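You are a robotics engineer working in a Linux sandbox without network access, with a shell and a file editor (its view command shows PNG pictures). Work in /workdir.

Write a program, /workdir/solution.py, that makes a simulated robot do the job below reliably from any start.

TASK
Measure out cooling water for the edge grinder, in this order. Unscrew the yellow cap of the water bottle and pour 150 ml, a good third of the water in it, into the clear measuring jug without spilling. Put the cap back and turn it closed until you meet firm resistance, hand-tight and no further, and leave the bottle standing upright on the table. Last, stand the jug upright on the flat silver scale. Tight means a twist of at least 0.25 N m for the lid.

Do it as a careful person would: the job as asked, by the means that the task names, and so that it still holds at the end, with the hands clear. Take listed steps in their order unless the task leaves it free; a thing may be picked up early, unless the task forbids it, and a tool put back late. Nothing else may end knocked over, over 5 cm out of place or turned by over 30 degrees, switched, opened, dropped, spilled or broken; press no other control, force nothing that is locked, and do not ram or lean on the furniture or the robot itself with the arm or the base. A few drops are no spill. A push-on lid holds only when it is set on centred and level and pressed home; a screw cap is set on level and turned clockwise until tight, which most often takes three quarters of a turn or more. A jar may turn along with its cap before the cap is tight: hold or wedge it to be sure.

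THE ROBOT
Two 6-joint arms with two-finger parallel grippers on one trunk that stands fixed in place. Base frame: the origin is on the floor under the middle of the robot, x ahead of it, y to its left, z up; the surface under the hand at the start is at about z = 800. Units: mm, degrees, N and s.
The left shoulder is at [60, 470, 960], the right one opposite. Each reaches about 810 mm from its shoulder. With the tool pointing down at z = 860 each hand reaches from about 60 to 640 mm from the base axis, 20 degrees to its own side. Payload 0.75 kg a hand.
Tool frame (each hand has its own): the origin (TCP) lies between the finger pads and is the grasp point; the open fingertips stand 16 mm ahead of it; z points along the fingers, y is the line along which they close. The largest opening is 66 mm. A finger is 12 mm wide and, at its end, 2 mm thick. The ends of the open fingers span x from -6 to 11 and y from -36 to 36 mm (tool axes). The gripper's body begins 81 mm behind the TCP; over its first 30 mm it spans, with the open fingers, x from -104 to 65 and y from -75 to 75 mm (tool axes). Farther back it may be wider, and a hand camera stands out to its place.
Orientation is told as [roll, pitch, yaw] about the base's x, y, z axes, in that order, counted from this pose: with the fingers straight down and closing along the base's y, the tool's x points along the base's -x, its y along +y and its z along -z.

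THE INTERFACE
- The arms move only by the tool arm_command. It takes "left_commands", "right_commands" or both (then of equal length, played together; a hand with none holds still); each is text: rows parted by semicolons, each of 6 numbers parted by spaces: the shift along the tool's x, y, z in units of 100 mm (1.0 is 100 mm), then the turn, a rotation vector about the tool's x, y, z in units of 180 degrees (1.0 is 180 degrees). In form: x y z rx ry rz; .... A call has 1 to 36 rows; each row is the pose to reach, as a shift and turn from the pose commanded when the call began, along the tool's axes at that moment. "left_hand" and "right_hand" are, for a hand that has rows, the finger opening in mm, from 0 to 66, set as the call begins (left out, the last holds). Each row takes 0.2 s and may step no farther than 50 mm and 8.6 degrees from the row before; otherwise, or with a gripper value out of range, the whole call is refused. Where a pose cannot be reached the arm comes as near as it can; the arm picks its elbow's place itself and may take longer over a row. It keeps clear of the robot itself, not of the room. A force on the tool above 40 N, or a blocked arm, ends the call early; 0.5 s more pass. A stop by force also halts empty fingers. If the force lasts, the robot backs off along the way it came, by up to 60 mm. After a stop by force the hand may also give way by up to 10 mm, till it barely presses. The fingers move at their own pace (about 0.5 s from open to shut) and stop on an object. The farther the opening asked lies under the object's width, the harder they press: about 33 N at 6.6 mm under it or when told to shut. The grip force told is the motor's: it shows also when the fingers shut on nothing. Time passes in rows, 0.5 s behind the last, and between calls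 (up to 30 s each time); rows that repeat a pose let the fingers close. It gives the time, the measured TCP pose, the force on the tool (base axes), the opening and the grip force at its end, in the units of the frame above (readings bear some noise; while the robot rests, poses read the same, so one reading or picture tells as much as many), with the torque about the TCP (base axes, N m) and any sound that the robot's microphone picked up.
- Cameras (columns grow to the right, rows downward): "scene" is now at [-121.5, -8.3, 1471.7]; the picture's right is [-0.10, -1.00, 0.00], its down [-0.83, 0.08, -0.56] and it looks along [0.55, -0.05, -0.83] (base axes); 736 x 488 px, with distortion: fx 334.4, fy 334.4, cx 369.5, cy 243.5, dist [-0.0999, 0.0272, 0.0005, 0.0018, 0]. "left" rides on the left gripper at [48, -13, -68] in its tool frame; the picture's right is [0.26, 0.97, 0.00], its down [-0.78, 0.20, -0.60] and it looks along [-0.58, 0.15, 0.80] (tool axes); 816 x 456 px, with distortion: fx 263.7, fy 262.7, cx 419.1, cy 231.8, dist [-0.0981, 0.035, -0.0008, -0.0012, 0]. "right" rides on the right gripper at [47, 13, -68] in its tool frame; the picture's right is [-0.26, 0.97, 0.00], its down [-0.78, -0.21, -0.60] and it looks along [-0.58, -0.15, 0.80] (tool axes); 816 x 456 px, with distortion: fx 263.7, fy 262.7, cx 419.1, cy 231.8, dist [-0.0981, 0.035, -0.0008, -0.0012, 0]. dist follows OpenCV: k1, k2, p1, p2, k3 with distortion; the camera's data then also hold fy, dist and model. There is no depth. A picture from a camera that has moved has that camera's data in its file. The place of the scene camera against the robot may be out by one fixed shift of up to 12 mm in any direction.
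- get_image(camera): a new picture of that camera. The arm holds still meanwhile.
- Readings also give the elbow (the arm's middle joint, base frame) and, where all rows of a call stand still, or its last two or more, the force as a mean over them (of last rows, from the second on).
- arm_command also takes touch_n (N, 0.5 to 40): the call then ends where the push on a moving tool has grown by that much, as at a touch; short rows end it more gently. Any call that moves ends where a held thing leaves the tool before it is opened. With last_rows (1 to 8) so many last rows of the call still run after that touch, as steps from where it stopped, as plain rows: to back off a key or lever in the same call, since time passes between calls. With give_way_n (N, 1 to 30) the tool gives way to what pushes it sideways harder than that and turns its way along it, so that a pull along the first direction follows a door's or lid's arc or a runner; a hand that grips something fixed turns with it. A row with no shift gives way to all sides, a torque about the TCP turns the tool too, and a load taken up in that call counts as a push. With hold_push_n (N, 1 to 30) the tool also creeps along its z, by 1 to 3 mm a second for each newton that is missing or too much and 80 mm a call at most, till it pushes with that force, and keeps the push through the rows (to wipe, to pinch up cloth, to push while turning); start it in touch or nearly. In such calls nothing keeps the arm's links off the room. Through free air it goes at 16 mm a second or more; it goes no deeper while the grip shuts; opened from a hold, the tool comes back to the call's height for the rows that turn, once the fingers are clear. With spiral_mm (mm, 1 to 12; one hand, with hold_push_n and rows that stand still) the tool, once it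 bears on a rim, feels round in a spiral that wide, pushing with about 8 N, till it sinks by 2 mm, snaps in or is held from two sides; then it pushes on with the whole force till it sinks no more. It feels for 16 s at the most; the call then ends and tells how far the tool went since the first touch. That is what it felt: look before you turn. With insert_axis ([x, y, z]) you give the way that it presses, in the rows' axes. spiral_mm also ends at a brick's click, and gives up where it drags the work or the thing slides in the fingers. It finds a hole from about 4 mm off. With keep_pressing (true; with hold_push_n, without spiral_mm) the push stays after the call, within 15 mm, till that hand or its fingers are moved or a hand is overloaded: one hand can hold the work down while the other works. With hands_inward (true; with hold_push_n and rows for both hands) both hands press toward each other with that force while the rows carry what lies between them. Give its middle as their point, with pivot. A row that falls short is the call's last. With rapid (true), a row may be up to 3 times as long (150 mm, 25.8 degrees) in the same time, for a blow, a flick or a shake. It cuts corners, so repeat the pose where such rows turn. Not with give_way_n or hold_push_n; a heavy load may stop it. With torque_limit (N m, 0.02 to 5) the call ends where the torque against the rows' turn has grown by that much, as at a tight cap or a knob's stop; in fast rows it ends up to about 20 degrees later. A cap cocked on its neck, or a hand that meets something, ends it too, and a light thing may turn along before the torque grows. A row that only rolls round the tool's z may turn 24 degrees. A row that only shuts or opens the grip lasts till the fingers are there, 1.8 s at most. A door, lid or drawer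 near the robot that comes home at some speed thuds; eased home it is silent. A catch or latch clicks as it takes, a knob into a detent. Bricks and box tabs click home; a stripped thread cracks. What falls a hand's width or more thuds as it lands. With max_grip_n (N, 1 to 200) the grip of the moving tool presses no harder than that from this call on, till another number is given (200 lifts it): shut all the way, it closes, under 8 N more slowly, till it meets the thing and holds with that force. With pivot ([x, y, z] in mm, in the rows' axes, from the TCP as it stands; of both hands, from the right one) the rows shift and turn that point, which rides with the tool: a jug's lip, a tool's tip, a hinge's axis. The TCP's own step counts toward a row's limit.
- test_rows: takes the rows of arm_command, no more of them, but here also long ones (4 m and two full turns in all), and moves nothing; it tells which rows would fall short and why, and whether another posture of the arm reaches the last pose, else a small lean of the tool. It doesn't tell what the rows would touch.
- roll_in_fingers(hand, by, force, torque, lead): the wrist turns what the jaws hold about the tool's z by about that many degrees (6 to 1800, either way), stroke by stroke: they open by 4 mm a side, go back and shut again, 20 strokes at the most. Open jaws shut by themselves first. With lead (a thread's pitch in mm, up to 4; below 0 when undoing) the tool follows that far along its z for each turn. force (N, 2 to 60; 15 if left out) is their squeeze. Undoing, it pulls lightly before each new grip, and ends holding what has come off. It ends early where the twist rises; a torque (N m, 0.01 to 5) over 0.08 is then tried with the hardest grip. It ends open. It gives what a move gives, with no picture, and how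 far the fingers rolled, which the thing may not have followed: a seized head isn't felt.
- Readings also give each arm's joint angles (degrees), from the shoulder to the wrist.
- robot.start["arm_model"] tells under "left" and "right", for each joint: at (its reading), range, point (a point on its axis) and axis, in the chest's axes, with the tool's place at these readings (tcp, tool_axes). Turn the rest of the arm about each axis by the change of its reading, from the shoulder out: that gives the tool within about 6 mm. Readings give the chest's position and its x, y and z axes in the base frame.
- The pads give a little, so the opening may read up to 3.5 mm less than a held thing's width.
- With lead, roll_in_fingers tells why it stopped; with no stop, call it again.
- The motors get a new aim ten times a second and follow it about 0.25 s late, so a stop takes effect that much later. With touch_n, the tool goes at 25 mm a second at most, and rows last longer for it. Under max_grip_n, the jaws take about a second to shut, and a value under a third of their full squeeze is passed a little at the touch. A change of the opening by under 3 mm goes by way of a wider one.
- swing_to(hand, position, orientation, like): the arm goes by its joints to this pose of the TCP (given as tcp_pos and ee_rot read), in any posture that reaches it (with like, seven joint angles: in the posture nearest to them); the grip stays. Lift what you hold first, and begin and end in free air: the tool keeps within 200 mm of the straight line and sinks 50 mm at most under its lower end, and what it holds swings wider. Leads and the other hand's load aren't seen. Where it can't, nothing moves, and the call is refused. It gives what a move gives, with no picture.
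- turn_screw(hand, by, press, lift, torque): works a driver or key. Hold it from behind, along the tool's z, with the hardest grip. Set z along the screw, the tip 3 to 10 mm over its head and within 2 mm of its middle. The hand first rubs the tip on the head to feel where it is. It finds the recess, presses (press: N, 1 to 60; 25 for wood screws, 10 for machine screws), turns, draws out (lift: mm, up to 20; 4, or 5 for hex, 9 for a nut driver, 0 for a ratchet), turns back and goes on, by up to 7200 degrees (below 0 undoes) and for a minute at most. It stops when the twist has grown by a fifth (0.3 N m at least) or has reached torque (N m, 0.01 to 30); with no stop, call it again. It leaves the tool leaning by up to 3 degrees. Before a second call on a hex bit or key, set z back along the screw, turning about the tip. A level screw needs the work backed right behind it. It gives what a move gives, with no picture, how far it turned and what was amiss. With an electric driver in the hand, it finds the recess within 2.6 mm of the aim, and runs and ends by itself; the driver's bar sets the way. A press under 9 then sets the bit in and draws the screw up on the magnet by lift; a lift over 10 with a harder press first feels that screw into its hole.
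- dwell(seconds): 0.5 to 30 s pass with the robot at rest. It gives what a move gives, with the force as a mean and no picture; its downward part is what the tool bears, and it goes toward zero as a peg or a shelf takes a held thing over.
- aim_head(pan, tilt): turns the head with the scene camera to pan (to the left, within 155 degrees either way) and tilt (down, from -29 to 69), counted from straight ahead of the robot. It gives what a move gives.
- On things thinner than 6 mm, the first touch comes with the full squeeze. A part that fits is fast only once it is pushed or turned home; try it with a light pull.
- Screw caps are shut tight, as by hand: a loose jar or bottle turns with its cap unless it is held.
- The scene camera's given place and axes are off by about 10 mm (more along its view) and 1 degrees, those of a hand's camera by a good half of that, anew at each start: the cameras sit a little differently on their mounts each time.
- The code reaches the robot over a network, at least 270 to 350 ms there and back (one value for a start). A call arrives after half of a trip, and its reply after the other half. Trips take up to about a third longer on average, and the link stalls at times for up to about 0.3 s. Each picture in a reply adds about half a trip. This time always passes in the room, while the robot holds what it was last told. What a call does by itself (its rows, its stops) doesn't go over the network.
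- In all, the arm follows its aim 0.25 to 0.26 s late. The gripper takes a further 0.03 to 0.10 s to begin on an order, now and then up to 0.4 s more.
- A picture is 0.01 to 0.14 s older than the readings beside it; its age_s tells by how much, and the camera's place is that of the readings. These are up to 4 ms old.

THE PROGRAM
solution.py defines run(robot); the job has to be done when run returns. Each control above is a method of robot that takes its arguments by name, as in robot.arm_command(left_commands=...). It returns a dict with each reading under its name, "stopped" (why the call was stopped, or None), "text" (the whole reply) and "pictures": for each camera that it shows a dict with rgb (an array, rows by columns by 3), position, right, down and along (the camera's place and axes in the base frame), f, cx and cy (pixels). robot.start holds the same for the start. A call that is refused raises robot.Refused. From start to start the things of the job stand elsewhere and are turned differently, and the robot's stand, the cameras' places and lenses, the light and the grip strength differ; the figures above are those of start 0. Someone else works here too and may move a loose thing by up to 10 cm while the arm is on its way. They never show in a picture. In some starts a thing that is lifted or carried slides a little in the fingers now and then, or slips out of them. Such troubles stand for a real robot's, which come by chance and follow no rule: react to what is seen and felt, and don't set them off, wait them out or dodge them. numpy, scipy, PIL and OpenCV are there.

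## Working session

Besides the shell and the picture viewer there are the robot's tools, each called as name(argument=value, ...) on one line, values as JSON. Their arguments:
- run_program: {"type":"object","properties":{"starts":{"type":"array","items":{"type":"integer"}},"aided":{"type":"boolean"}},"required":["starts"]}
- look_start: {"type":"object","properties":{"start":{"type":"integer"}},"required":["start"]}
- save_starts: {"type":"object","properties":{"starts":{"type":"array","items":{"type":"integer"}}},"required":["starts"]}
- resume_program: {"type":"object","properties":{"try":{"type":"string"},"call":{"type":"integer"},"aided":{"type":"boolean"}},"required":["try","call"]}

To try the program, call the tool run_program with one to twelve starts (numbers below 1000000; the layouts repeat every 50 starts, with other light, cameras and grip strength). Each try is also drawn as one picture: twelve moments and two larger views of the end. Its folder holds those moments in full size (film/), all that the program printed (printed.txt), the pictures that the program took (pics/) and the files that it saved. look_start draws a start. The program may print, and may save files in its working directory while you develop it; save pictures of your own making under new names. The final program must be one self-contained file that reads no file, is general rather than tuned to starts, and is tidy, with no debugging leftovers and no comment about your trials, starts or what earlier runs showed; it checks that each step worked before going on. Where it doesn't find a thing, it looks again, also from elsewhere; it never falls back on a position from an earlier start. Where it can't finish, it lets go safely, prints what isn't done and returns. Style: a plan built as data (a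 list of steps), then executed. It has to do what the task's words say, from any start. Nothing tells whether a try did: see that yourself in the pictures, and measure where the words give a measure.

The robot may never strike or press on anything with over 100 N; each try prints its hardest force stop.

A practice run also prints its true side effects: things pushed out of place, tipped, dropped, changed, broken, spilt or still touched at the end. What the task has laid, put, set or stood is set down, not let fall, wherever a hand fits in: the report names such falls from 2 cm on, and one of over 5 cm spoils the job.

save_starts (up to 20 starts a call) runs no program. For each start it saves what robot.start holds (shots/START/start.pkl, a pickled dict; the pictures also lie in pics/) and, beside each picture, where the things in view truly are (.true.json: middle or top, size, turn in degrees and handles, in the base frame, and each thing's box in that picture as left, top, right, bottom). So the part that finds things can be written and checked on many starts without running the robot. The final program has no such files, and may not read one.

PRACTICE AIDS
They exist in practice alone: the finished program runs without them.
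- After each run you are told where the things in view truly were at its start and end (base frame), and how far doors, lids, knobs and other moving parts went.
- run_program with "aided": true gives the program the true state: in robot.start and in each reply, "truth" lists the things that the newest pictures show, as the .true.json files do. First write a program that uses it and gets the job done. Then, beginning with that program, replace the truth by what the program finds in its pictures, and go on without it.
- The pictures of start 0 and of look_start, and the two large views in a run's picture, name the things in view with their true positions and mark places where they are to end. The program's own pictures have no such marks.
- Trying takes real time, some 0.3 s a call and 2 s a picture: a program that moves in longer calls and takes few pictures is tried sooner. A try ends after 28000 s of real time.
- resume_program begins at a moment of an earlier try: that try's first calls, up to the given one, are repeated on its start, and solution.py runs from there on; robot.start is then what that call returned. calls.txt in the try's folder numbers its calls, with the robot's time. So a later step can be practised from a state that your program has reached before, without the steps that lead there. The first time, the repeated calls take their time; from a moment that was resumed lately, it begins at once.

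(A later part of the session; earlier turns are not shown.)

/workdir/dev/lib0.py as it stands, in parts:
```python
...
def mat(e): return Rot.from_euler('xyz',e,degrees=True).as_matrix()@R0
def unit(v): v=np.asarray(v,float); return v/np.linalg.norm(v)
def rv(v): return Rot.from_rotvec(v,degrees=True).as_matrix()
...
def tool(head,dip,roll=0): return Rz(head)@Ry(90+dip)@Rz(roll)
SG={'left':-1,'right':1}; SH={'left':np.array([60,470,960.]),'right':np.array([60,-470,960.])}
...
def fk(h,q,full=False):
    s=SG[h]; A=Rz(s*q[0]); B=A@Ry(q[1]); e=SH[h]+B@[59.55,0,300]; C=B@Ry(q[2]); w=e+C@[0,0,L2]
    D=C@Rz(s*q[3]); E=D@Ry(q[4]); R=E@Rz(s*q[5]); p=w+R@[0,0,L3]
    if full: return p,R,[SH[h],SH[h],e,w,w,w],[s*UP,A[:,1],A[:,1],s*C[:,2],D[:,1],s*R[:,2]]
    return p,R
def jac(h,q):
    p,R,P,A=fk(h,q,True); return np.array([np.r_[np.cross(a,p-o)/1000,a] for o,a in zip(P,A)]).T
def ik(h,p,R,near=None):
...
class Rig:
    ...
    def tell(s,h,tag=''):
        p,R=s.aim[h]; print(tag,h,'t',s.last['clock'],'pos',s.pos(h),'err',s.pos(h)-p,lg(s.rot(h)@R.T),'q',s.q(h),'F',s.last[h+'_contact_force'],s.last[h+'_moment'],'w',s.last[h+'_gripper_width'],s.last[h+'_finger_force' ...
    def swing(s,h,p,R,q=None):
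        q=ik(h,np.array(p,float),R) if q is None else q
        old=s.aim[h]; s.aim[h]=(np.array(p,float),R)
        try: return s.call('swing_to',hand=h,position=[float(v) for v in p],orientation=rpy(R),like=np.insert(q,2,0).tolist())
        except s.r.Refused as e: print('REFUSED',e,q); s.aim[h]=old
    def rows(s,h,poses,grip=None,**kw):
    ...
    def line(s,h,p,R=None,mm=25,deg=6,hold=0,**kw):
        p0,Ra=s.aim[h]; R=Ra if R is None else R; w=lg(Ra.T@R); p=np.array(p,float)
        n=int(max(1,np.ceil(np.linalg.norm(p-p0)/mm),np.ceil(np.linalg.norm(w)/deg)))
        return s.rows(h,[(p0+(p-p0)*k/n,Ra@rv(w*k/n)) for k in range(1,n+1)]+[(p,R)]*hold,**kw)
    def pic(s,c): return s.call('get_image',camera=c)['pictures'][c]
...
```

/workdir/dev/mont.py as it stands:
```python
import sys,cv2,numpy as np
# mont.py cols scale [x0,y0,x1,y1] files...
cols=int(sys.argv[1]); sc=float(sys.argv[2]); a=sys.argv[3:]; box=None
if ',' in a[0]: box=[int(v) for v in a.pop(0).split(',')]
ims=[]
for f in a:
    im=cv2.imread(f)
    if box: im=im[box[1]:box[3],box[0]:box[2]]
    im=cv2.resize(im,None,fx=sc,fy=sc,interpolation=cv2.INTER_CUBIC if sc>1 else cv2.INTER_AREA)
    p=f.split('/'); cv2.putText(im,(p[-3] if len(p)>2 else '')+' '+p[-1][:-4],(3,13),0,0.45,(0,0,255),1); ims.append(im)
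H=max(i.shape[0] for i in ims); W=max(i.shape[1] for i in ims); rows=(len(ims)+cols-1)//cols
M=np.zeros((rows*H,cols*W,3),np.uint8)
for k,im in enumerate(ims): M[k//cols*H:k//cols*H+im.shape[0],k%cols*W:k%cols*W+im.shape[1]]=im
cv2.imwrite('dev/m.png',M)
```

View /workdir/dev/m1.png

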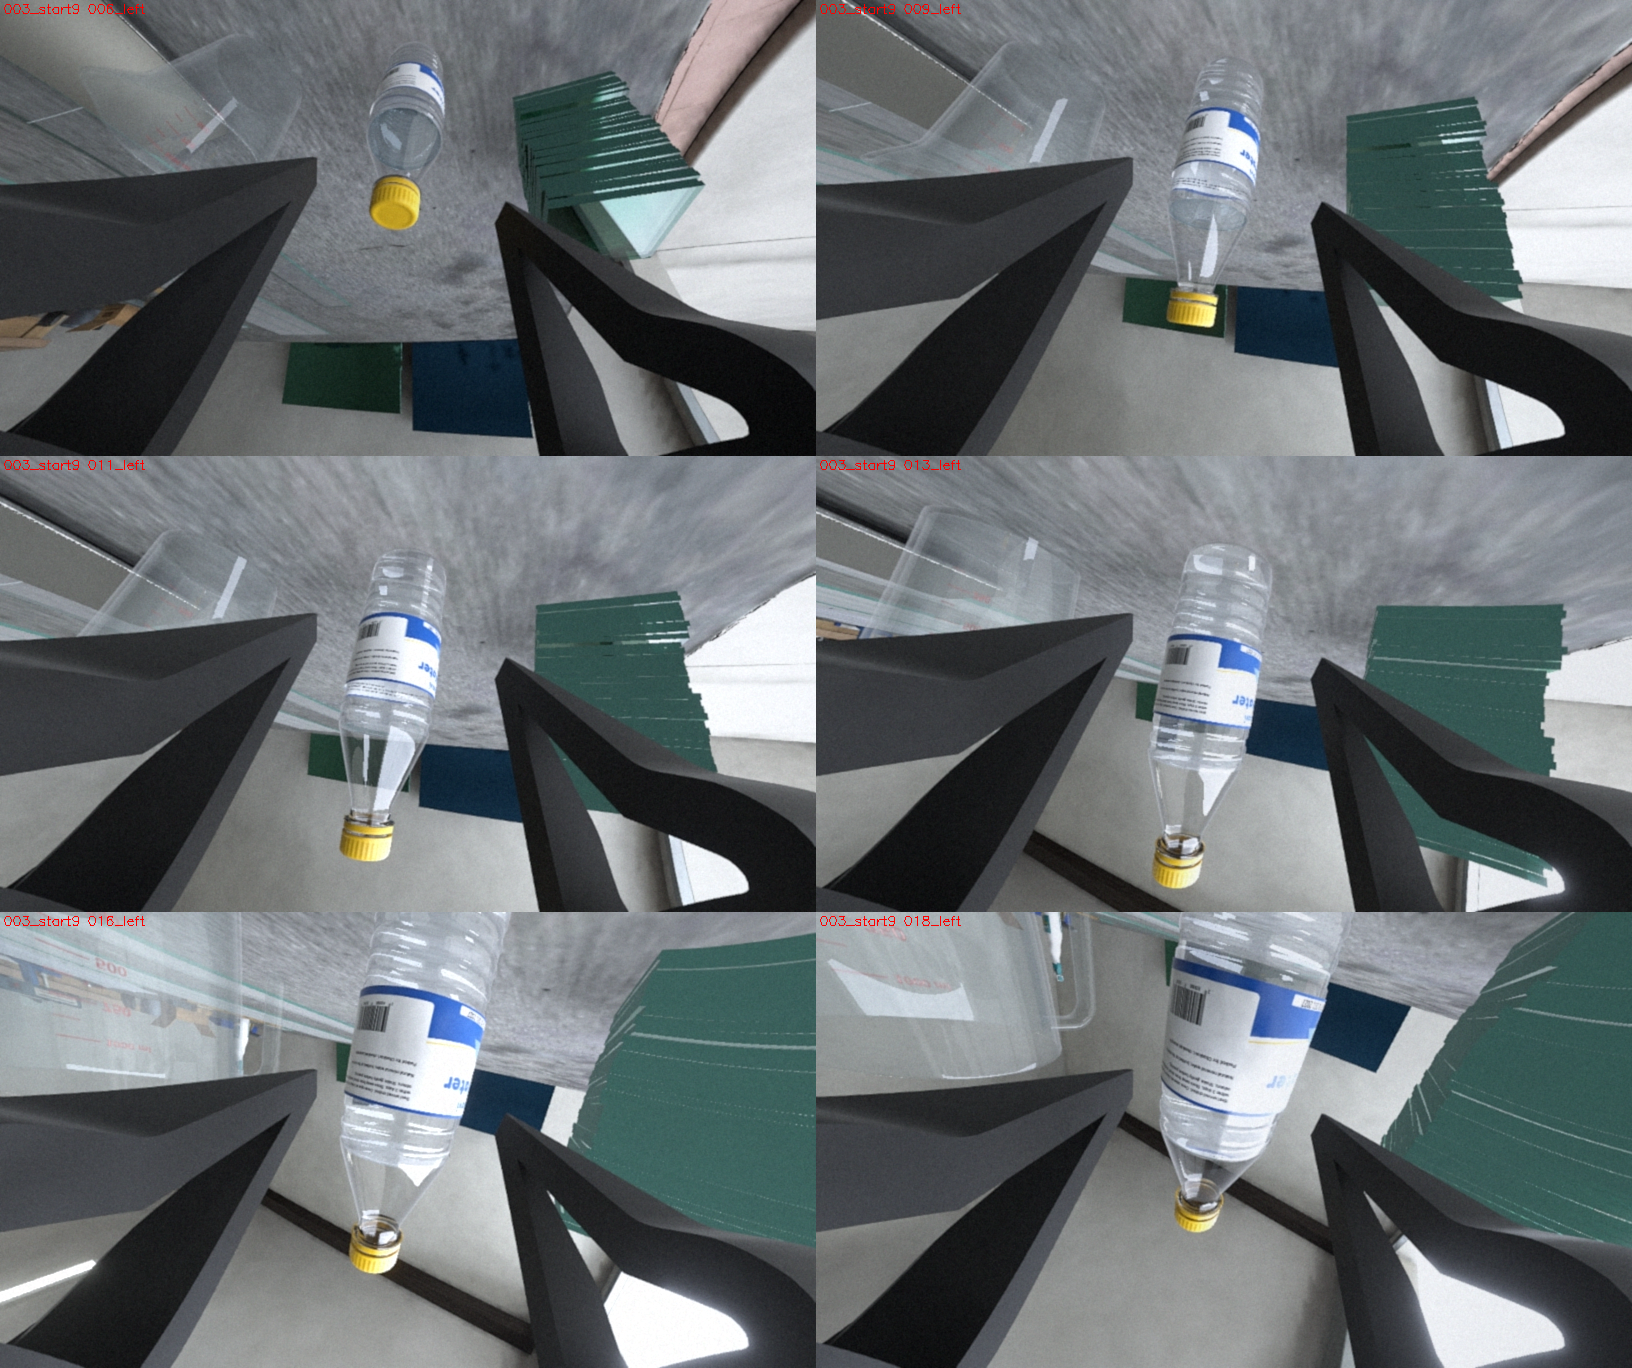

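View /workdir/dev/m.png

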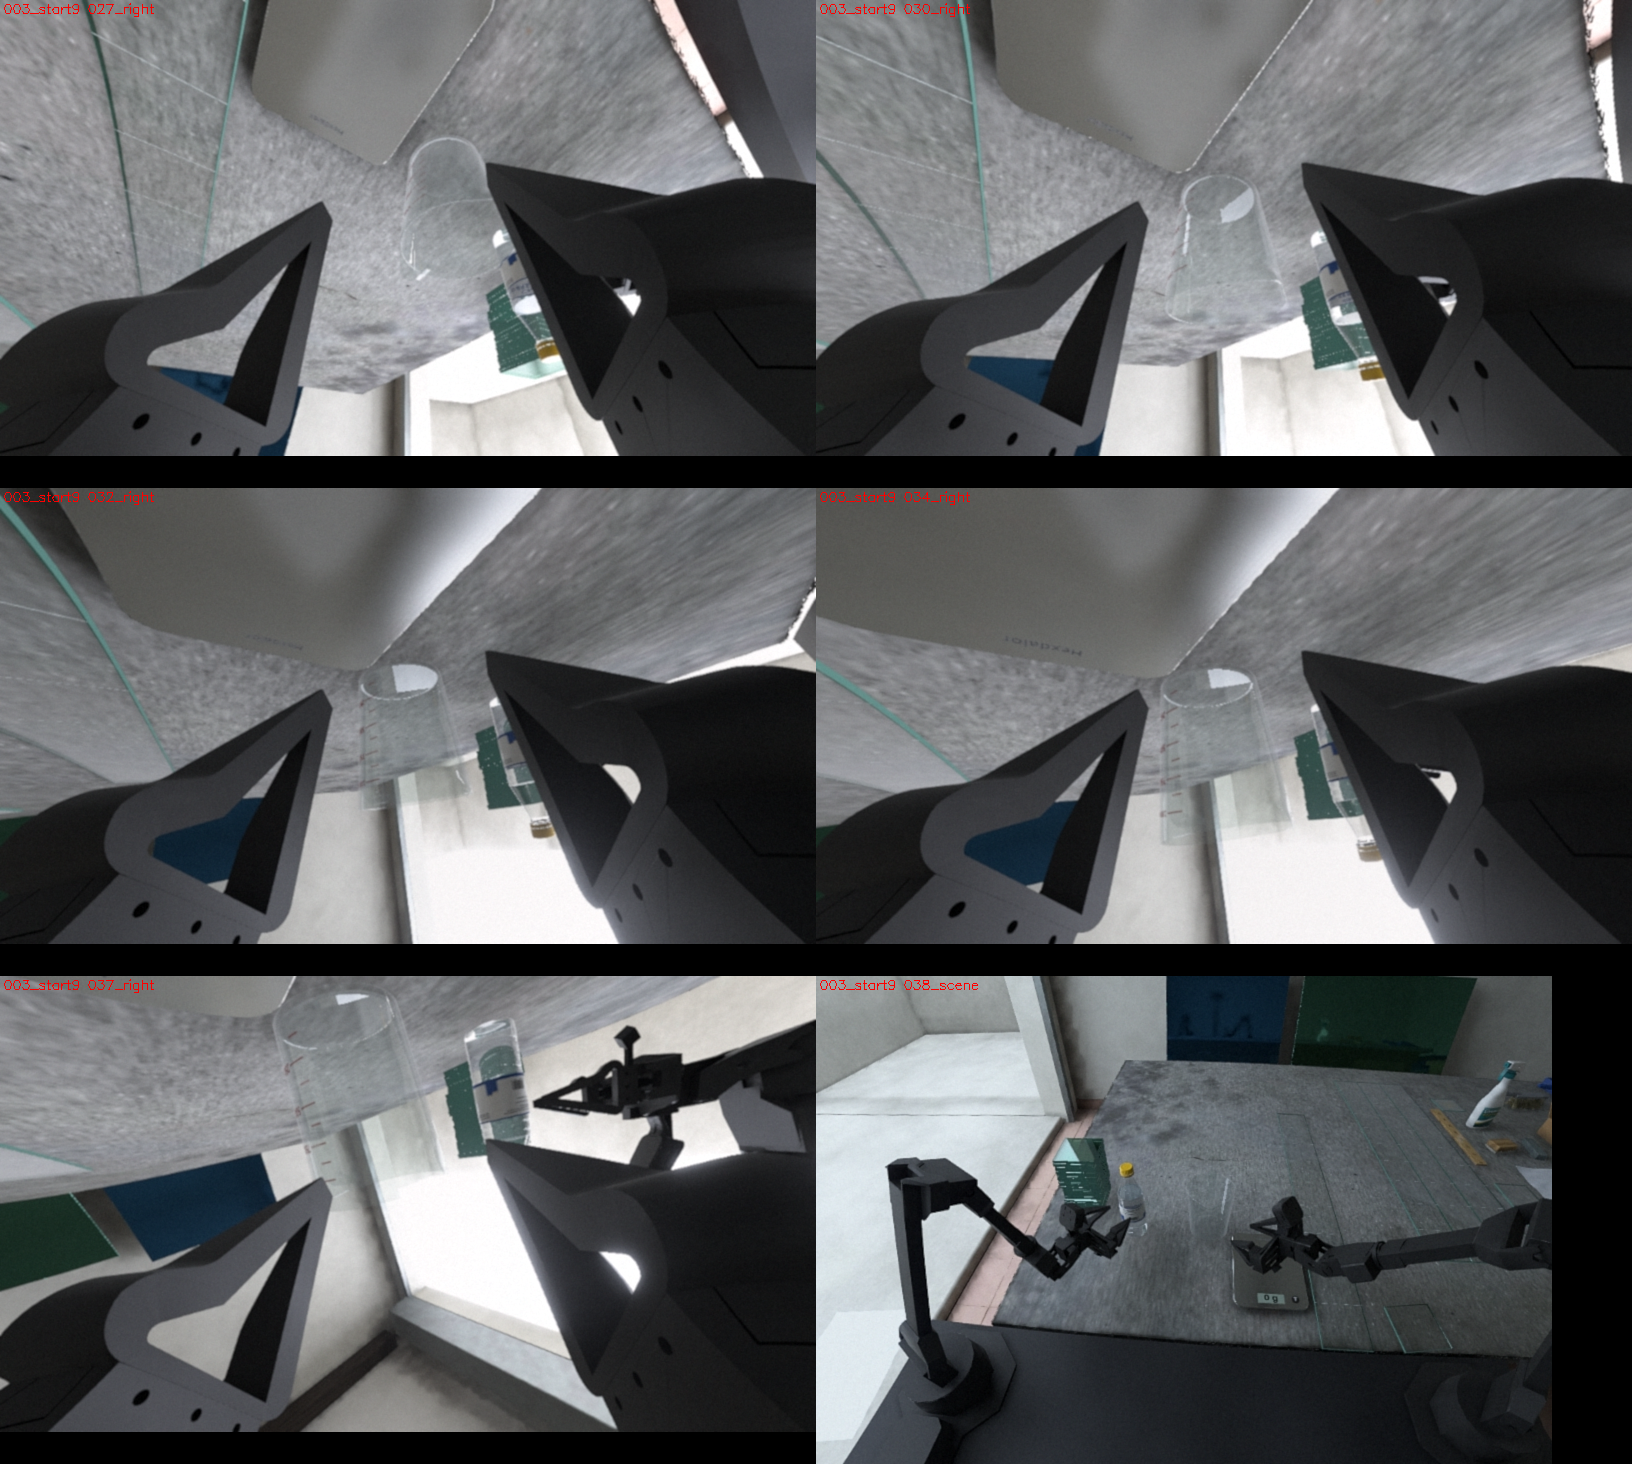

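```bash
cd /workdir; cat > dev/vis.py <<'E'
import numpy as np, cv2, json
def load(f):
    c=json.load(open(f[:-4]+'.json')); c={k:(np.array(v) if isinstance(v,list) else v) for k,v in c.items()}
    c['rgb']=cv2.imread(f)[...,::-1].copy(); return c
def proj(c,P):
    P=np.asarray(P,float)-c['position']; z=P@c['along']; x=P@c['right']/z; y=P@c['down']/z
    k1,k2,p1,p2,k3=c['dist']; r2=x*x+y*y; g=1+k1*r2+k2*r2*r2
    return np.stack([c['cx']+c['f']*(x*g+2*p1*x*y+p2*(r2+2*x*x)),c['cy']+c['fy']*(y*g+p1*(r2+2*y*y)+2*p2*x*y)],-1)
def rays(c,uv):
    K=np.array([[c['f'],0,c['cx']],[0,c['fy'],c['cy']],[0,0,1]])
    n=cv2.undistortPointsIter(np.array(uv,float).reshape(-1,1,2),K,np.array(c['dist'],float),None,None,(3,50,1e-9)).reshape(-1,2)
    d=n[:,:1]*c['right']+n[:,1:]*c['down']+c['along']; return d/np.linalg.norm(d,axis=1,keepdims=True)
def ortho(c,o,ex,ey,w,h):
    u,v=np.meshgrid(np.arange(w),np.arange(h)); P=np.array(o)+u[...,None]*np.array(ex)+v[...,None]*np.array(ey)
    m=proj(c,P).astype(np.float32); m[((P-c['position'])@c['along'])<1]=-9
    return cv2.remap(c['rgb'],m[...,0],m[...,1],cv2.INTER_CUBIC)
def circ(o,r,n=48):
    a=np.linspace(0,2*np.pi,n); return np.array(o)+r*np.stack([np.cos(a),np.sin(a),0*a],-1)
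E
cat > dev/t1.py <<'E'
import sys; sys.path.insert(0,'dev')
from vis import *
ims=[]
for f in ['009_left','011_left','013_left','016_left']:
    c=load(f'runs/003_start9/pics/{f}.png'); b=np.array([505,205,1040.]); d=b-c['position']; d[2]=0; print(np.linalg.norm(d),c['position']); d/=np.linalg.norm(d); ex=np.array([d[1],-d[0],0])
    im=ortho(c,b-ex*50,ex/3.5,[0,0,-1/3.5],350,910)
    for z in range(790,1040,10): cv2.line(im,(0,int((1040-z)*3.5)),(12,int((1040-z)*3.5)),(255,0,0)); cv2.putText(im,str(z-800),(13,int((1040-z)*3.5)+4),0,0.35,(255,0,0))
    for x in (-32,0,32): im[::4,int(175+3.5*x)]=(255,0,0)
    ims.append(im)
cv2.imwrite('dev/m.png',np.hstack(ims)[...,::-1])
c=load('shots/1/pics/000_scene.png'); im=ortho(c,[800,700,800],[0,-1.5,0],[-1.5,0,0],900,500)
for x in range(100,800,50): im[int((800-x)/1.5),::6]=(255,0,0); cv2.putText(im,str(x),(0,int((800-x)/1.5)),0,0.35,(255,0,0))
for y in range(-600,700,100): im[::6,int((700-y)/1.5)]=(255,0,0); cv2.putText(im,str(y),(int((700-y)/1.5),10),0,0.35,(255,0,0))
cv2.imwrite('dev/m1.png',im[...,::-1])
E
python3 dev/t1.py
cat > dev/t2.py <<'E'
import sys; sys.path.insert(0,'dev')
from lib0 import *
np.set_printoptions(precision=2)
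L=pickle.load(open('runs/003_start9/log.pkl','rb'))
for h in SG:
  for e in L[2:]:
    if e['name'] in('arm_command','dwell') and (e['name']=='dwell' or h+'_commands' in e['kw']):
        r=e['r']; q=np.delete(r[h+'_joint angles'],2); qc=ik(h,*e['aim'][h],near=q); tau=jac(h,q).T@np.r_[r[h+'_contact_force'],r[h+'_moment']]
        print(h,e['name'][:5],(q-qc),tau, fk(h,q)[0]-r[h+'_tcp_pos'])
E
python3 dev/t2.py
```

```text
186.45841359402368 [ 339.3  290.5 1014.9]
187.52178540105683 [337.9 290.1 964.8]
181.8386372584221 [342.7 287.  905.4]
149.3364322595126 [370.6 270.1 896.4]
left arm_c [ 0.13 -0.09  1.22 -0.3   0.27  0.3 ] [ 0.56  1.78  5.63  0.16  3.71 -0.01] [-0.09  0.27  0.1 ]
left arm_c [-0.17  1.78 -0.13  0.3   0.45 -0.4 ] [ 0.72 -0.06 -4.42  0.1  -2.22 -0.07] [-0.24  0.17 -0.71]
left arm_c [ 0.13  0.25 -0.42 -0.2   0.48  0.2 ] [ 0.05 -2.75 -3.15 -0.07 -0.87 -0.06] [ 0.38 -0.08  0.18]
left arm_c [ 0.13  0.16 -0.24  1.7   0.68 -1.4 ] [-0.05 -3.01 -3.77  0.04 -1.31  0.05] [0.01 0.29 0.27]
left arm_c [ 0.23  0.08 -0.13  0.5   0.45 -0.2 ] [ 0.48 -3.12 -3.39 -0.08 -1.27  0.04] [ 0.04 -0.04  0.38]
left arm_c [ 0.23  0.26  0.73  0.3   0.41 -0.1 ] [ 0.34 -2.71  0.86 -0.12 -1.14  0.05] [-0.38  0.17 -0.67]
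left dwell [ 0.13  0.36  0.33  0.2   0.21 -0.1 ] [ 0.29 -2.22 -0.23 -0.07 -0.94  0.06] [0.06 0.14 0.13]
left dwell [ 0.13  0.46  0.23  0.2   0.11 -0.1 ] [ 0.09 -1.41 -0.34 -0.02 -0.59  0.05] [-0.07  0.02  0.35]
left dwell [ 0.13  0.56  0.13  0.2   0.11 -0.1 ] [ 0.45 -1.4  -0.48 -0.18 -0.61  0.04] [-0.   -0.1   0.33]
left dwell [ 0.13  0.66  0.13  0.2   0.11 -0.1 ] [-0.22 -0.31 -0.14  0.1  -0.14  0.02] [ 0.02 -0.15  0.23]
left dwell [ 0.13  0.76  0.13  0.2   0.11 -0.1 ] [ 0.11 -0.54 -0.44 -0.02 -0.24  0.03] [-0.06 -0.11 -0.26]
left dwell [ 0.13  0.76  0.13  0.2   0.11 -0.1 ] [ 0.11 -0.64 -0.04 -0.04 -0.29  0.02] [ 0.04 -0.11 -0.06]
right dwell [ 0.14  0.17  0.25 -0.1   0.08 -0.26] [ 0.09 -0.23  0.34  0.06  0.4  -0.06] [-0.34  0.12  0.43]
right dwell [ 0.14  0.27  0.25 -0.1   0.08 -0.26] [-0.17  0.1   0.6  -0.14  0.34 -0.03] [-0.31  0.12  0.19]
right dwell [ 0.14  0.27  0.25 -0.1   0.08 -0.26] [ 0.12 -0.04  0.45  0.15  0.34 -0.01] [-0.41  0.02  0.39]
right arm_c [-0.04  0.38  0.77 -0.2   0.16  0.2 ] [-0.68  2.74  6.91 -0.21  4.76  0.06] [ 0.17 -0.13  0.16]
right arm_c [ 0.06  2.38 -0.19 -0.1   0.51 -0.  ] [ 0.24 -0.66 -6.19  0.12 -3.91  0.02] [-0.18  0.48  0.59]
right arm_c [ 0.06  1.99  0.21 -0.2   0.3  -0.2 ] [ 0.37  0.53 -4.61  0.01 -2.19 -0.04] [-0.22  0.31  0.49]
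right arm_c [-0.04  0.19  0.81 -0.    0.61  0.  ] [ 1.06  0.24  4.66  0.07  2.65 -0.06] [-0.14 -0.46 -0.22]
right arm_c [-0.04  0.08 -0.02 -0.3   0.64  0.1 ] [ 0.52 -3.35 -3.85 -0.02 -1.25  0.06] [ 0.15  0.   -0.18]
right dwell [-0.04  0.18  0.28 -0.4   0.44  0.1 ] [ 0.79 -1.67 -0.9  -0.1  -0.41  0.05] [0.11 0.15 0.49]
right dwell [-0.04  0.28  0.38 -0.5   0.34  0.2 ] [-0.04 -1.33 -0.65  0.02 -0.36  0.02] [-0.53  0.21  0.06]
right dwell [-0.04  0.38  0.38 -0.5   0.34  0.2 ] [ 0.08 -1.   -0.39 -0.   -0.26 -0.  ] [-0.37  0.26  0.15]
```

View /workdir/dev/m.png

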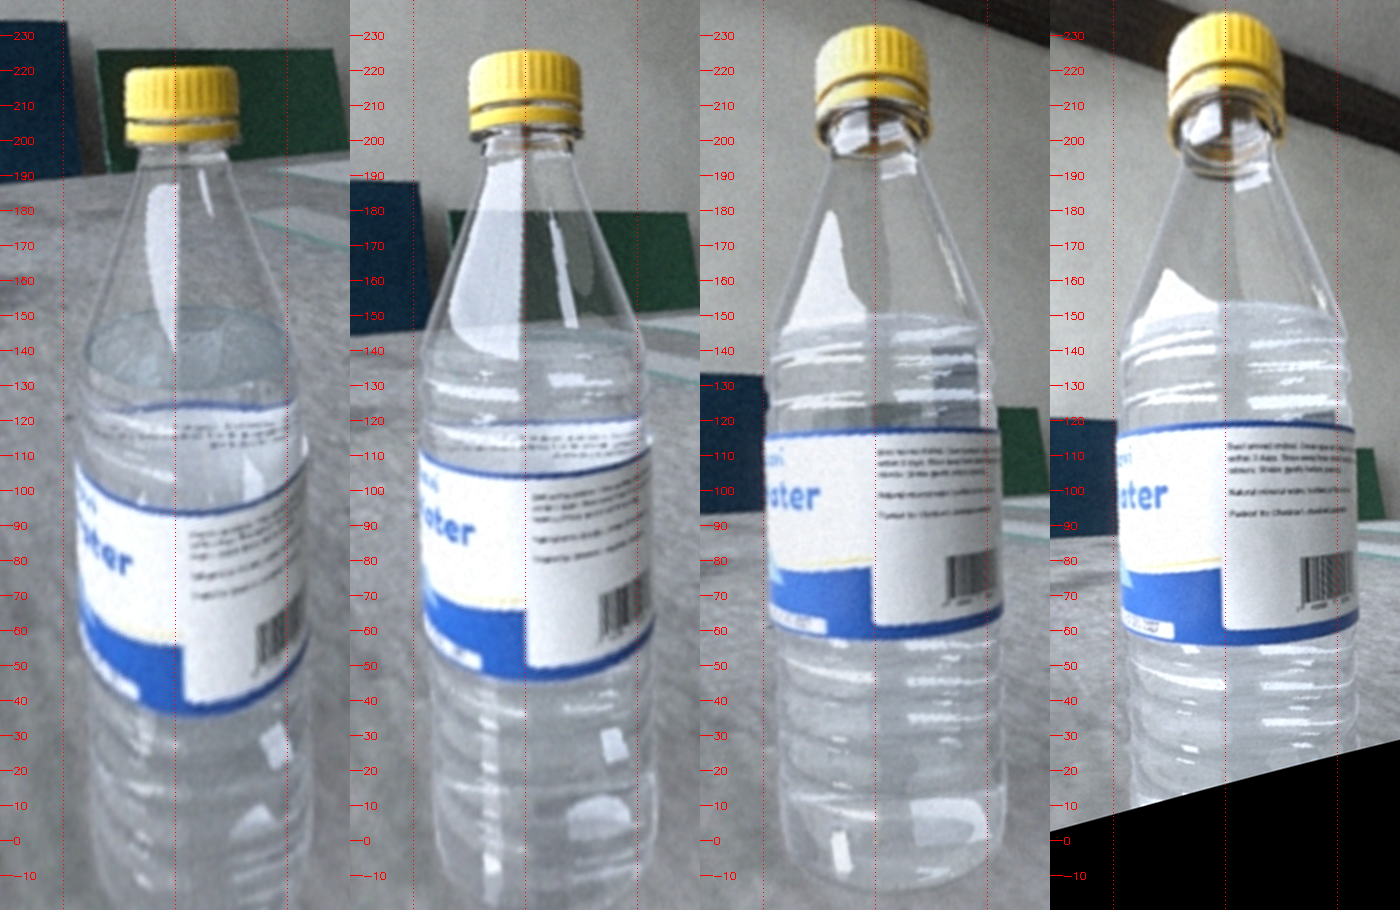

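View /workdir/dev/m1.png

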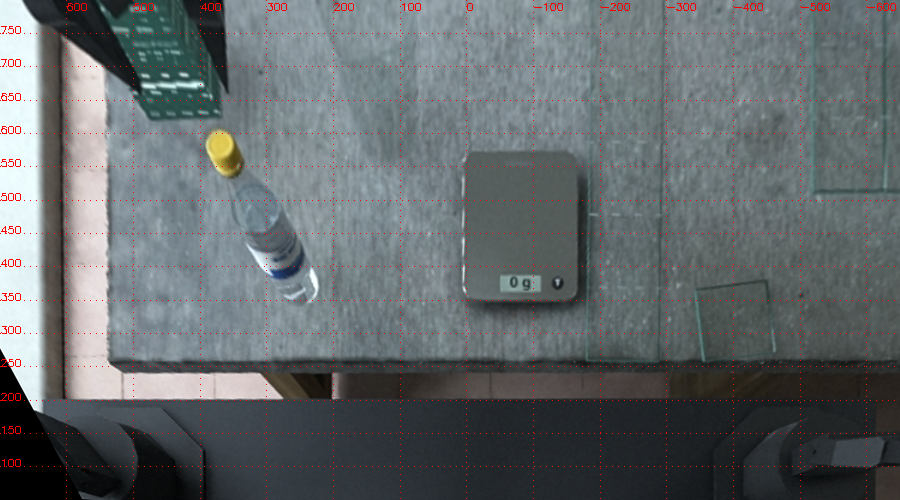

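```bash
cd /workdir
python3 - <<'E'
import cv2,numpy as np
ims=[]
for s,c in [(0,'left'),(3,'left'),(0,'right'),(5,'right')]:
    im=cv2.imread(f'shots/{s}/pics/000_{c}.png')[120:320,220:620]
    im=(255*(im/255.)**0.6).astype(np.uint8)
    ims.append(cv2.resize(im,None,fx=2,fy=2,interpolation=cv2.INTER_CUBIC))
cv2.imwrite('dev/m.png',np.vstack([np.hstack(ims[:2]),np.hstack(ims[2:])]))
import json
for s in range(20):
    print(s,[ (lambda c:(c['f'],c['cx'],c['cy'],c['dist'][:2]))(json.load(open(f'shots/{s}/pics/000_{k}.json'))) for k in ('left','scene')], json.load(open(f'shots/{s}/pics/000_scene.json'))['position'])
E
```

```text
0 [(263.7, 419.1, 231.8, [-0.0981, 0.035]), (334.4, 369.5, 243.5, [-0.0999, 0.0272])] [-121.5, -8.3, 1471.7]
1 [(263.7, 419.1, 231.8, [-0.0981, 0.035]), (389.7, 369.5, 243.5, [-0.0999, 0.0272])] [-109.2, -9.6, 1486.6]
2 [(263.7, 419.1, 231.8, [-0.0981, 0.035]), (340.3, 369.5, 243.5, [-0.0999, 0.0272])] [-109.8, 26.4, 1490.3]
3 [(263.7, 419.1, 231.8, [-0.0981, 0.035]), (332.8, 369.5, 243.5, [-0.0999, 0.0272])] [-115.5, -3.2, 1477.9]
4 [(263.7, 419.1, 231.8, [-0.0981, 0.035]), (311.9, 369.5, 243.5, [-0.0999, 0.0272])] [-107.5, 16.5, 1490.5]
5 [(263.7, 419.1, 231.8, [-0.0981, 0.035]), (384.5, 369.5, 243.5, [-0.0999, 0.0272])] [-110.8, 15.9, 1485.5]
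6 [(263.7, 419.1, 231.8, [-0.0981, 0.035]), (346.1, 369.5, 243.5, [-0.0999, 0.0272])] [-119.4, 16.0, 1474.9]
7 [(263.7, 419.1, 231.8, [-0.0981, 0.035]), (329.5, 369.5, 243.5, [-0.0999, 0.0272])] [-109.2, 1.2, 1486.0]
8 [(263.7, 419.1, 231.8, [-0.0981, 0.035]), (331.3, 369.5, 243.5, [-0.0999, 0.0272])] [-115.3, -11.2, 1478.9]
9 [(263.7, 419.1, 231.8, [-0.0981, 0.035]), (340.6, 369.5, 243.5, [-0.0999, 0.0272])] [-97.6, 0.3, 1506.3]
10 [(263.7, 419.1, 231.8, [-0.0981, 0.035]), (377.0, 369.5, 243.5, [-0.0999, 0.0272])] [-109.9, -3.5, 1485.0]
11 [(263.7, 419.1, 231.8, [-0.0981, 0.035]), (346.5, 369.5, 243.5, [-0.0999, 0.0272])] [-102.8, -7.1, 1496.5]
12 [(263.7, 419.1, 231.8, [-0.0981, 0.035]), (363.5, 369.5, 243.5, [-0.0999, 0.0272])] [-123.8, 21.8, 1471.8]
13 [(263.7, 419.1, 231.8, [-0.0981, 0.035]), (386.3, 369.5, 243.5, [-0.0999, 0.0272])] [-101.2, 20.2, 1502.7]
14 [(263.7, 419.1, 231.8, [-0.0981, 0.035]), (403.1, 369.5, 243.5, [-0.0999, 0.0272])] [-116.3, 7.7, 1477.1]
15 [(263.7, 419.1, 231.8, [-0.0981, 0.035]), (371.5, 369.5, 243.5, [-0.0999, 0.0272])] [-118.9, 22.3, 1477.0]
16 [(263.7, 419.1, 231.8, [-0.0981, 0.035]), (348.9, 369.5, 243.5, [-0.0999, 0.0272])] [-107.0, 1.7, 1489.1]
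17 [(263.7, 419.1, 231.8, [-0.0981, 0.035]), (359.0, 369.5, 243.5, [-0.0999, 0.0272])] [-101.1, -9.0, 1499.8]
18 [(263.7, 419.1, 231.8, [-0.0981, 0.035]), (391.1, 369.5, 243.5, [-0.0999, 0.0272])] [-125.6, 5.1, 1467.4]
19 [(263.7, 419.1, 231.8, [-0.0981, 0.035]), (379.9, 369.5, 243.5, [-0.0999, 0.0272])] [-112.6, 33.3, 1489.3]
```

View /workdir/dev/m.png

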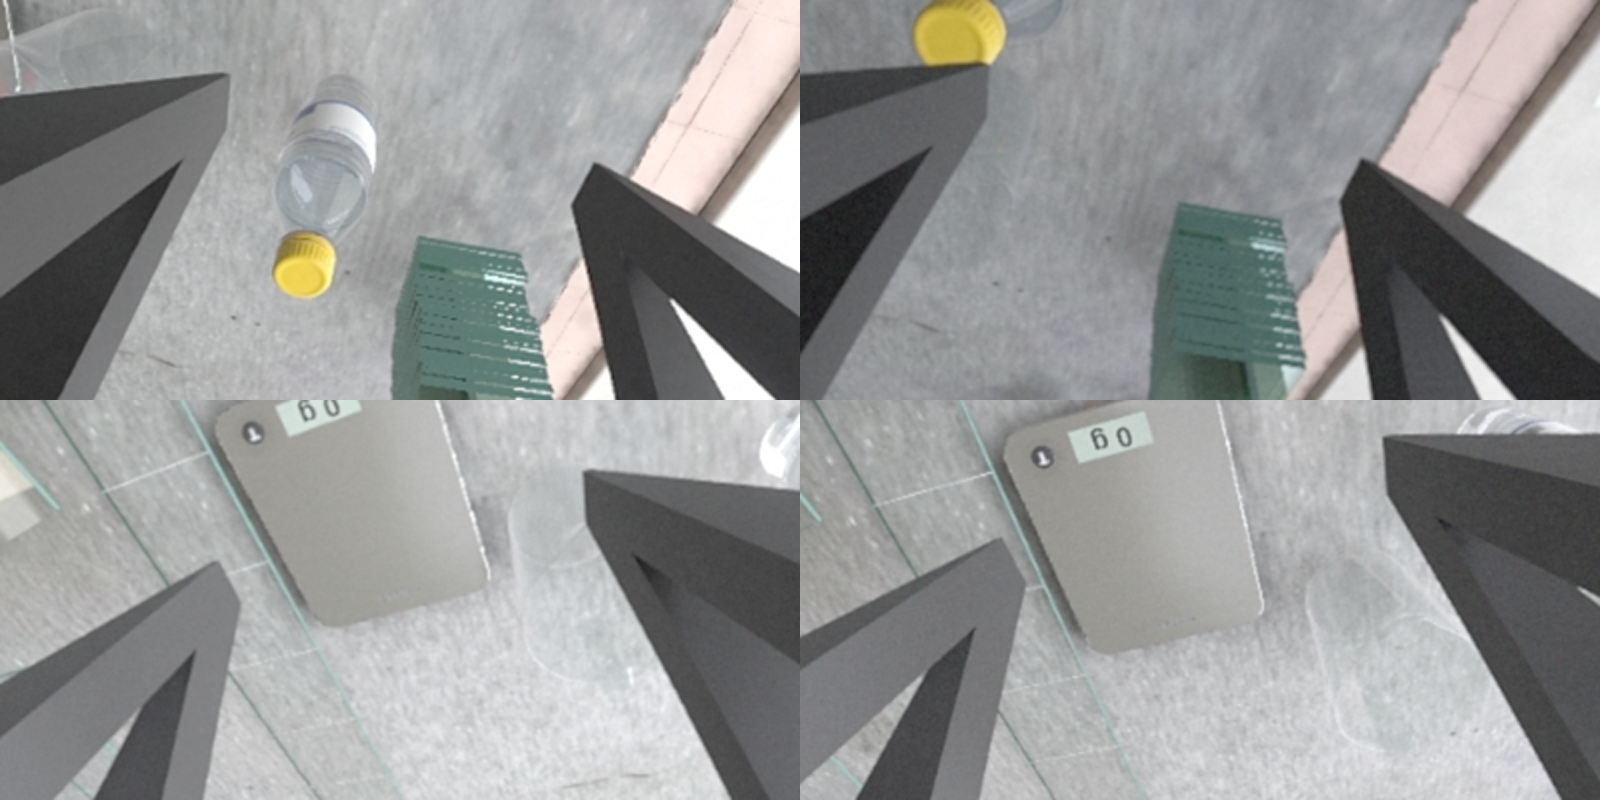

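```bash
cd /workdir; cat > dev/t3.py <<'E'
import sys; sys.path.insert(0,'dev')
from lib0 import *; from vis import *
from scipy.optimize import least_squares
from scipy.ndimage import map_coordinates as mc
np.set_printoptions(precision=2)
def toolcam(st,h):
    c=dict(st['pictures'][h] if 'pictures' in st else st[h]); R=mat(st[h+'_ee_rot']); p=np.array(st[h+'_tcp_pos'])
    c['position']=R.T@(c['position']-p)
    for k in('right','down','along'): c[k]=R.T@c[k]
    return c
C={(s,h):toolcam(pickle.load(open(f'shots/{s}/start.pkl','rb')),h) for s in range(20) for h in SG}
for h in SG: print(h,[ (np.mean([C[s,h][k] for s in range(20)],0).round(4).tolist(),np.std([C[s,h][k] for s in range(20)],0).max().round(4)) for k in('position','right','down','along')])
def bp(c,uv,y):
    d=rays(c,uv); return c['position']+d*((y-c['position'][1])/d[:,1:2])
px=lambda L,ox,oy:[(220+(u-ox)/2,120+(v-oy)/2) for u,v in L]
print(bp(C[0,'left'],px([(230,73),(227,128),(97,400)],0,0),-33),bp(C[0,'left'],px([(595,162),(572,205),(600,400)],0,0),33))
print(bp(C[0,'right'],px([(218,561),(240,605),(207,800)],0,400),-33),bp(C[0,'right'],px([(584,470),(587,525),(718,800)],0,400),33))
def moved(c,x):
    c=dict(c); c['position']=c['position']+x[:3]; R=rv(x[3:6])
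    for k in('right','down','along'): c[k]=R@c[k]
    return c
def outline(m):
    xa,xb,zt,xc,xd,yd,th,zb=m; P=[];T=[]
    for s in(-1,1):
        A=[xa,33*s,zt];B=[xb,33*s,zb];Cc=[xc,33*s,-30];A2=[xa,(33+th)*s,zt];D=[xd,yd*s,-10]
        for a,b,n in[(D,A2,12),(A,B,8),(B,Cc,24)]:
            a=np.array(a);b=np.array(b);t=np.linspace(.12,.88,n)[:,None]; P.append(a+(b-a)*t); T.append(np.tile(unit(b-a)*s,(n,1)))
    return np.vstack(P),np.vstack(T)
def pn(c,m):
    P,T=outline(m); u=proj(c,P); t=proj(c,P+T*.1)-u; t/=np.linalg.norm(t,axis=1,keepdims=True); return u,np.stack([-t[:,1],t[:,0]],1)
m=np.array([6,-6,16,-22,14,45,2,16.]); X={k:np.zeros(6) for k in C}; G={k:cv2.GaussianBlur(np.minimum(C[k]['rgb'].mean(2),130).astype(np.float32),(0,0),1) for k in C}
S=lambda g,u:mc(g,[u[...,1],u[...,0]],order=1,mode='nearest')
for k in C:
    best=[]
    for dx in range(-8,9,2):
      for dy in range(-8,9,2):
        for dz in (-6,-3,0,3,6):
            x=np.array([dx,dy,dz,0,0,0.]); u,n=pn(moved(C[k],x),m); best.append(((S(G[k],u+5*n)-S(G[k],u-5*n)).mean(),tuple(x)))
    X[k]=np.array(max(best)[1])
K=list(C)
for it,rng in enumerate([14,10,6,3,3]):
    obs={}
    for k in K:
        u,n=pn(moved(C[k],X[k]),m); o=np.arange(-rng,rng+.01,.2); pr=u[:,None]+o[None,:,None]*n[:,None]
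        gr=S(G[k],pr+.7*n[:,None])-S(G[k],pr-.7*n[:,None]); obs[k]=(u+o[gr.argmax(1)][:,None]*n,n)
    def r1(k,x,P): return np.r_[((proj(moved(C[k],x),P)-obs[k][0])*obs[k][1]).sum(1)/.4,x[:3]/3,x[3:]/.4]
    from scipy.sparse import lil_matrix
    N=88+6; sp=lil_matrix((N*len(K),8+6*len(K))); sp[:,:8]=1
    for i in range(len(K)): sp[i*N:(i+1)*N,8+6*i:14+6*i]=1
    def res(z):
        P=outline(z[:8])[0]; r=np.array([r1(k,z[8+6*i:14+6*i],P) for i,k in enumerate(K)]); e=r[:,:88]; r[:,:88]=np.sign(e)*np.sqrt(np.log1p(e*e)); return r.ravel()
    z=least_squares(res,np.r_[m,np.concatenate([X[k] for k in K])],jac_sparsity=sp,max_nfev=40); m=z.x[:8]
    for i,k in enumerate(K): X[k]=z.x[8+6*i:14+6*i]
    print(m,z.cost)
for h in SG: A=np.array([X[s,h] for s in range(20)]); print(h,A.mean(0),A.std(0))
P=outline(m)[0]
for k in K[:14]: print(k,X[k],np.median(abs(r1(k,X[k],P)[:88]))*.4)
E
time python3 dev/t3.py
```

```text
left [([47.8438, -12.5275, -66.9699], np.float64(0.8703)), ([0.256, 0.9667, -0.0], np.float64(0.0012)), ([-0.7757, 0.2054, -0.5967], np.float64(0.0013)), ([-0.5768, 0.1528, 0.8025], np.float64(0.0009))]
right [([47.5706, 12.3452, -67.8714], np.float64(0.7891)), ([-0.2559, 0.9667, 0.0001], np.float64(0.001)), ([-0.7756, -0.2053, -0.5969], np.float64(0.0012)), ([-0.577, -0.1528, 0.8023], np.float64(0.0008))]
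[[  4.77 -33.    26.1 ]
 [ -7.54 -33.    27.51]
 [-13.82 -33.   -31.41]] [[ 10.86  33.    12.26]
 [  1.47  33.    12.11]
 [ -9.42  33.   -22.61]]
[[  7.72 -33.    20.31]
 [ -2.67 -33.    19.81]
 [-12.39 -33.   -20.03]] [[ 14.3   33.     6.39]
 [  4.89  33.     6.81]
 [ -3.24  33.   -38.21]]
[  8.52  -1.53  26.45 -10.86  18.08  37.97  -4.69  22.96] 3514.7987232783175
[  9.25  -2.    21.84 -10.64  17.06  39.25  -3.22  21.92] 2850.4273767142845
[  9.07  -2.09  21.99 -10.69  16.86  40.42  -2.44  22.19] 2272.7137681009594
[  9.09  -2.02  21.89 -10.71  16.77  40.53  -2.25  22.1 ] 1852.1362803078628
[  9.15  -1.98  21.79 -10.66  16.73  40.6   -2.27  21.98] 1818.792440317758
left [ 0.06 -0.54 -1.22  1.32 -0.14  0.  ] [3.08 3.71 4.31 0.57 0.51 0.53]
right [-0.06 -3.38  1.35 -1.29  0.14 -0.42] [3.62 3.18 4.94 0.72 0.41 0.41]
(0, 'left') [-0.98 -0.09  4.67  1.15  0.18  0.23] 0.19213051109209012
(0, 'right') [-1.48 -4.85  5.43 -1.42 -0.15 -0.38] 0.1517646364387528
(1, 'left') [ 0.49 -6.13 -3.21  1.24 -0.31 -0.18] 0.5152520341419209
(1, 'right') [-3.2   1.73 -9.31 -0.81 -0.19  0.44] 0.5299612054691077
(2, 'left') [ 2.63  2.81 -6.64  1.33  0.26  0.13] 0.35743950350152937
(2, 'right') [-0.79 -2.59  5.01 -1.98 -0.18 -0.28] 0.16375414946321262
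(3, 'left') [ 4.4  -0.57 -8.73  0.87 -0.51 -0.62] 0.8457155924733373
(3, 'right') [ 5.64 -0.84  6.05 -1.96  0.8  -0.56] 0.17303664155842685
(4, 'left') [ 1.11 -4.38 -2.16  1.92 -1.1   0.24] 0.9539955553299425
(4, 'right') [ 4.57 -3.91  3.94 -1.22  0.94 -0.41] 0.1873437051228312
(5, 'left') [-4.24  6.32 -3.13  1.12  0.32 -0.3 ] 0.19015028939211495
(5, 'right') [-4.56 -6.78 -2.2  -1.14  0.34 -0.54] 0.22952681069103054
(6, 'left') [-0.51 -3.27 -0.31  1.98 -0.86 -0.21] 0.5537415423931972
(6, 'right') [ 3.22 -2.2   4.13 -2.18  0.52 -0.94] 0.10657282231904289
real	0m14.743s
user	0m14.314s
sys	0m0.325s
```

```bash
cd /workdir; cat > dev/x2.py <<'E'
def main(g):
    g.swing('right',[330,-400,1120],tool(15,110)); g.swing('left',[330,330,1120],tool(-30,105))
    for w in (66,44,22,0):
        for h in SG:
            g.rows(h,[g.aim[h]]*3,grip=w); g.tell(h); g.pic(h)
E
cat dev/lib0.py dev/x2.py > solution.py
```

```text
(no output)
```

run_program(starts=[1], aided=true)

```text
start 1: the program ran to its end; ended at 19 s after 18 calls; force stops 0; side effects: none; picture: runs/004_start1/film.png
truly, at the start (base frame, mm): water bottle middle [362.0, 245.0, 906.0], turned -38.0 degrees; measuring jug middle [611.0, 102.0, 872.0], turned -26.0 degrees; bench scale pan top [458.0, -90.0, 818.0], turned -90.0 degrees; lid middle [362.0, 245.0, 1010.0], turned -38.0 degrees; single glass square middle [308.0, -417.0, 802.0], turned -83.0 degrees; first square of the single glass strip middle [302.0, -247.0, 802.0], turned -91.0 degrees; second square of the single glass strip middle [411.0, -249.0, 802.0], turned -91.0 degrees
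truly, at the end (base frame, mm): water bottle middle [362.0, 245.0, 906.0], turned -38.0 degrees; measuring jug middle [611.0, 102.0, 872.0], turned -26.0 degrees; bench scale pan top [458.0, -90.0, 818.0], turned -90.0 degrees; lid middle [362.0, 245.0, 1010.0], turned -38.0 degrees; single glass square middle [308.0, -417.0, 802.0], turned -83.0 degrees; first square of the single glass strip middle [302.0, -247.0, 802.0], turned -91.0 degrees; second square of the single glass strip middle [411.0, -249.0, 802.0], turned -91.0 degrees; top square of the stack middle [675.0, 416.0, 973.0], turned -89.0 degrees; stacked glass square middle [677.0, 415.0, 968.0], turned -90.0 degrees; stacked glass square middle [674.0, 417.0, 963.0], turned -90.0 degrees; stacked glass square middle [674.0, 416.0, 958.0], turned -90.0 degrees; stacked glass square middle [674.0, 414.0, 953.0], turned -89.0 degrees; stacked glass square middle [674.0, 415.0, 948.0], turned -89.0 degrees; stacked glass square middle [674.0, 416.0, 943.0], turned -89.0 degrees; stacked glass square middle [672.0, 415.0, 938.0], turned -89.0 degrees; stacked glass square middle [673.0, 416.0, 933.0], turned -89.0 degrees
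truly, parts that move: bench scale tare button slides from 0 (shut) to 2 (open) mm: -0 at the start, -0 to -0 on the way, -0 at the end
 left t 4.3 pos [ 331.8  327.4 1116.1] err [ 1.8 -2.6 -3.9] [0.2 0.3 0.3] q [ 28.    0.9  79.6  -0.5 115.   -2. ] F [4.7, -4.5, 3.5] [-0.25, -0.3, 0.0] w 66.1 0.1
 right t 6.1 pos [ 329.2 -400.4 1117.4] err [-0.8 -0.4 -2.6] [-0.1  0.5 -0.1] q [ 14.6  -1.6  83.4  -0.1 118.8  -0.4] F [-11.1, -4.1, -6.9] [0.17, -0.35, 0.01] w 66.1 0.1
 left t 8.2 pos [ 331.6  328.5 1116. ] err [ 1.6 -1.5 -4. ] [ 0.4  0.5 -0.1] q [ 28.    0.9  79.7  -0.7 115.   -2.4] F [3.6, -1.6, 2.4] [-0.28, -0.25, 0.05] w 44.1 0.1
 right t 10.2 pos [ 329.7 -400.4 1117.6] err [-0.3 -0.4 -2.4] [-0.2  0.5 -0.1] q [ 14.6  -1.5  83.2  -0.2 118.8  -0.4] F [-9.8, -2.7, -7.5] [0.19, -0.23, 0.04] w 44.1 0.1
 left t 12.2 pos [ 331.3  328.6 1115.7] err [ 1.3 -1.4 -4.3] [ 0.4  0.6 -0.1] q [ 28.    0.9  79.8  -0.7 115.1  -2.4] F [-1.7, 0.2, -0.6] [-0.31, -0.32, 0.0] w 22.0 0.0
 right t 14.3 pos [ 329.9 -400.  1117.7] err [-0.1  0.  -2.3] [-0.1  0.5 -0.1] q [ 14.6  -1.5  83.2  -0.1 118.8  -0.4] F [0.8, 0.8, 3.2] [-0.15, 0.31, -0.06] w 22.0 0.1
 left t 16.3 pos [ 331.3  329.  1115.6] err [ 1.3 -1.  -4.4] [ 0.3  0.7 -0.2] q [ 27.9   0.9  79.8  -0.6 115.1  -2.5] F [-1.1, -0.8, 0.6] [0.02, -0.18, 0.06] w 0.0 25.6
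 right t 18.4 pos [ 330.  -400.2 1117.4] err [ 0.  -0.2 -2.6] [-0.1  0.5 -0.1] q [ 14.6  -1.4  83.2  -0.1 118.8  -0.4] F [-6.0, -2.6, -4.0] [0.15, -0.21, 0.02] w 0.0 25.8
```

```bash
cd /workdir; python3 dev/mont.py 4 0.8 150,0,700,456 $(ls runs/004_start1/pics/*left.png | tail -n +2) $(ls runs/004_start1/pics/*right.png | tail -n +2)
```

```text
(no output)
```

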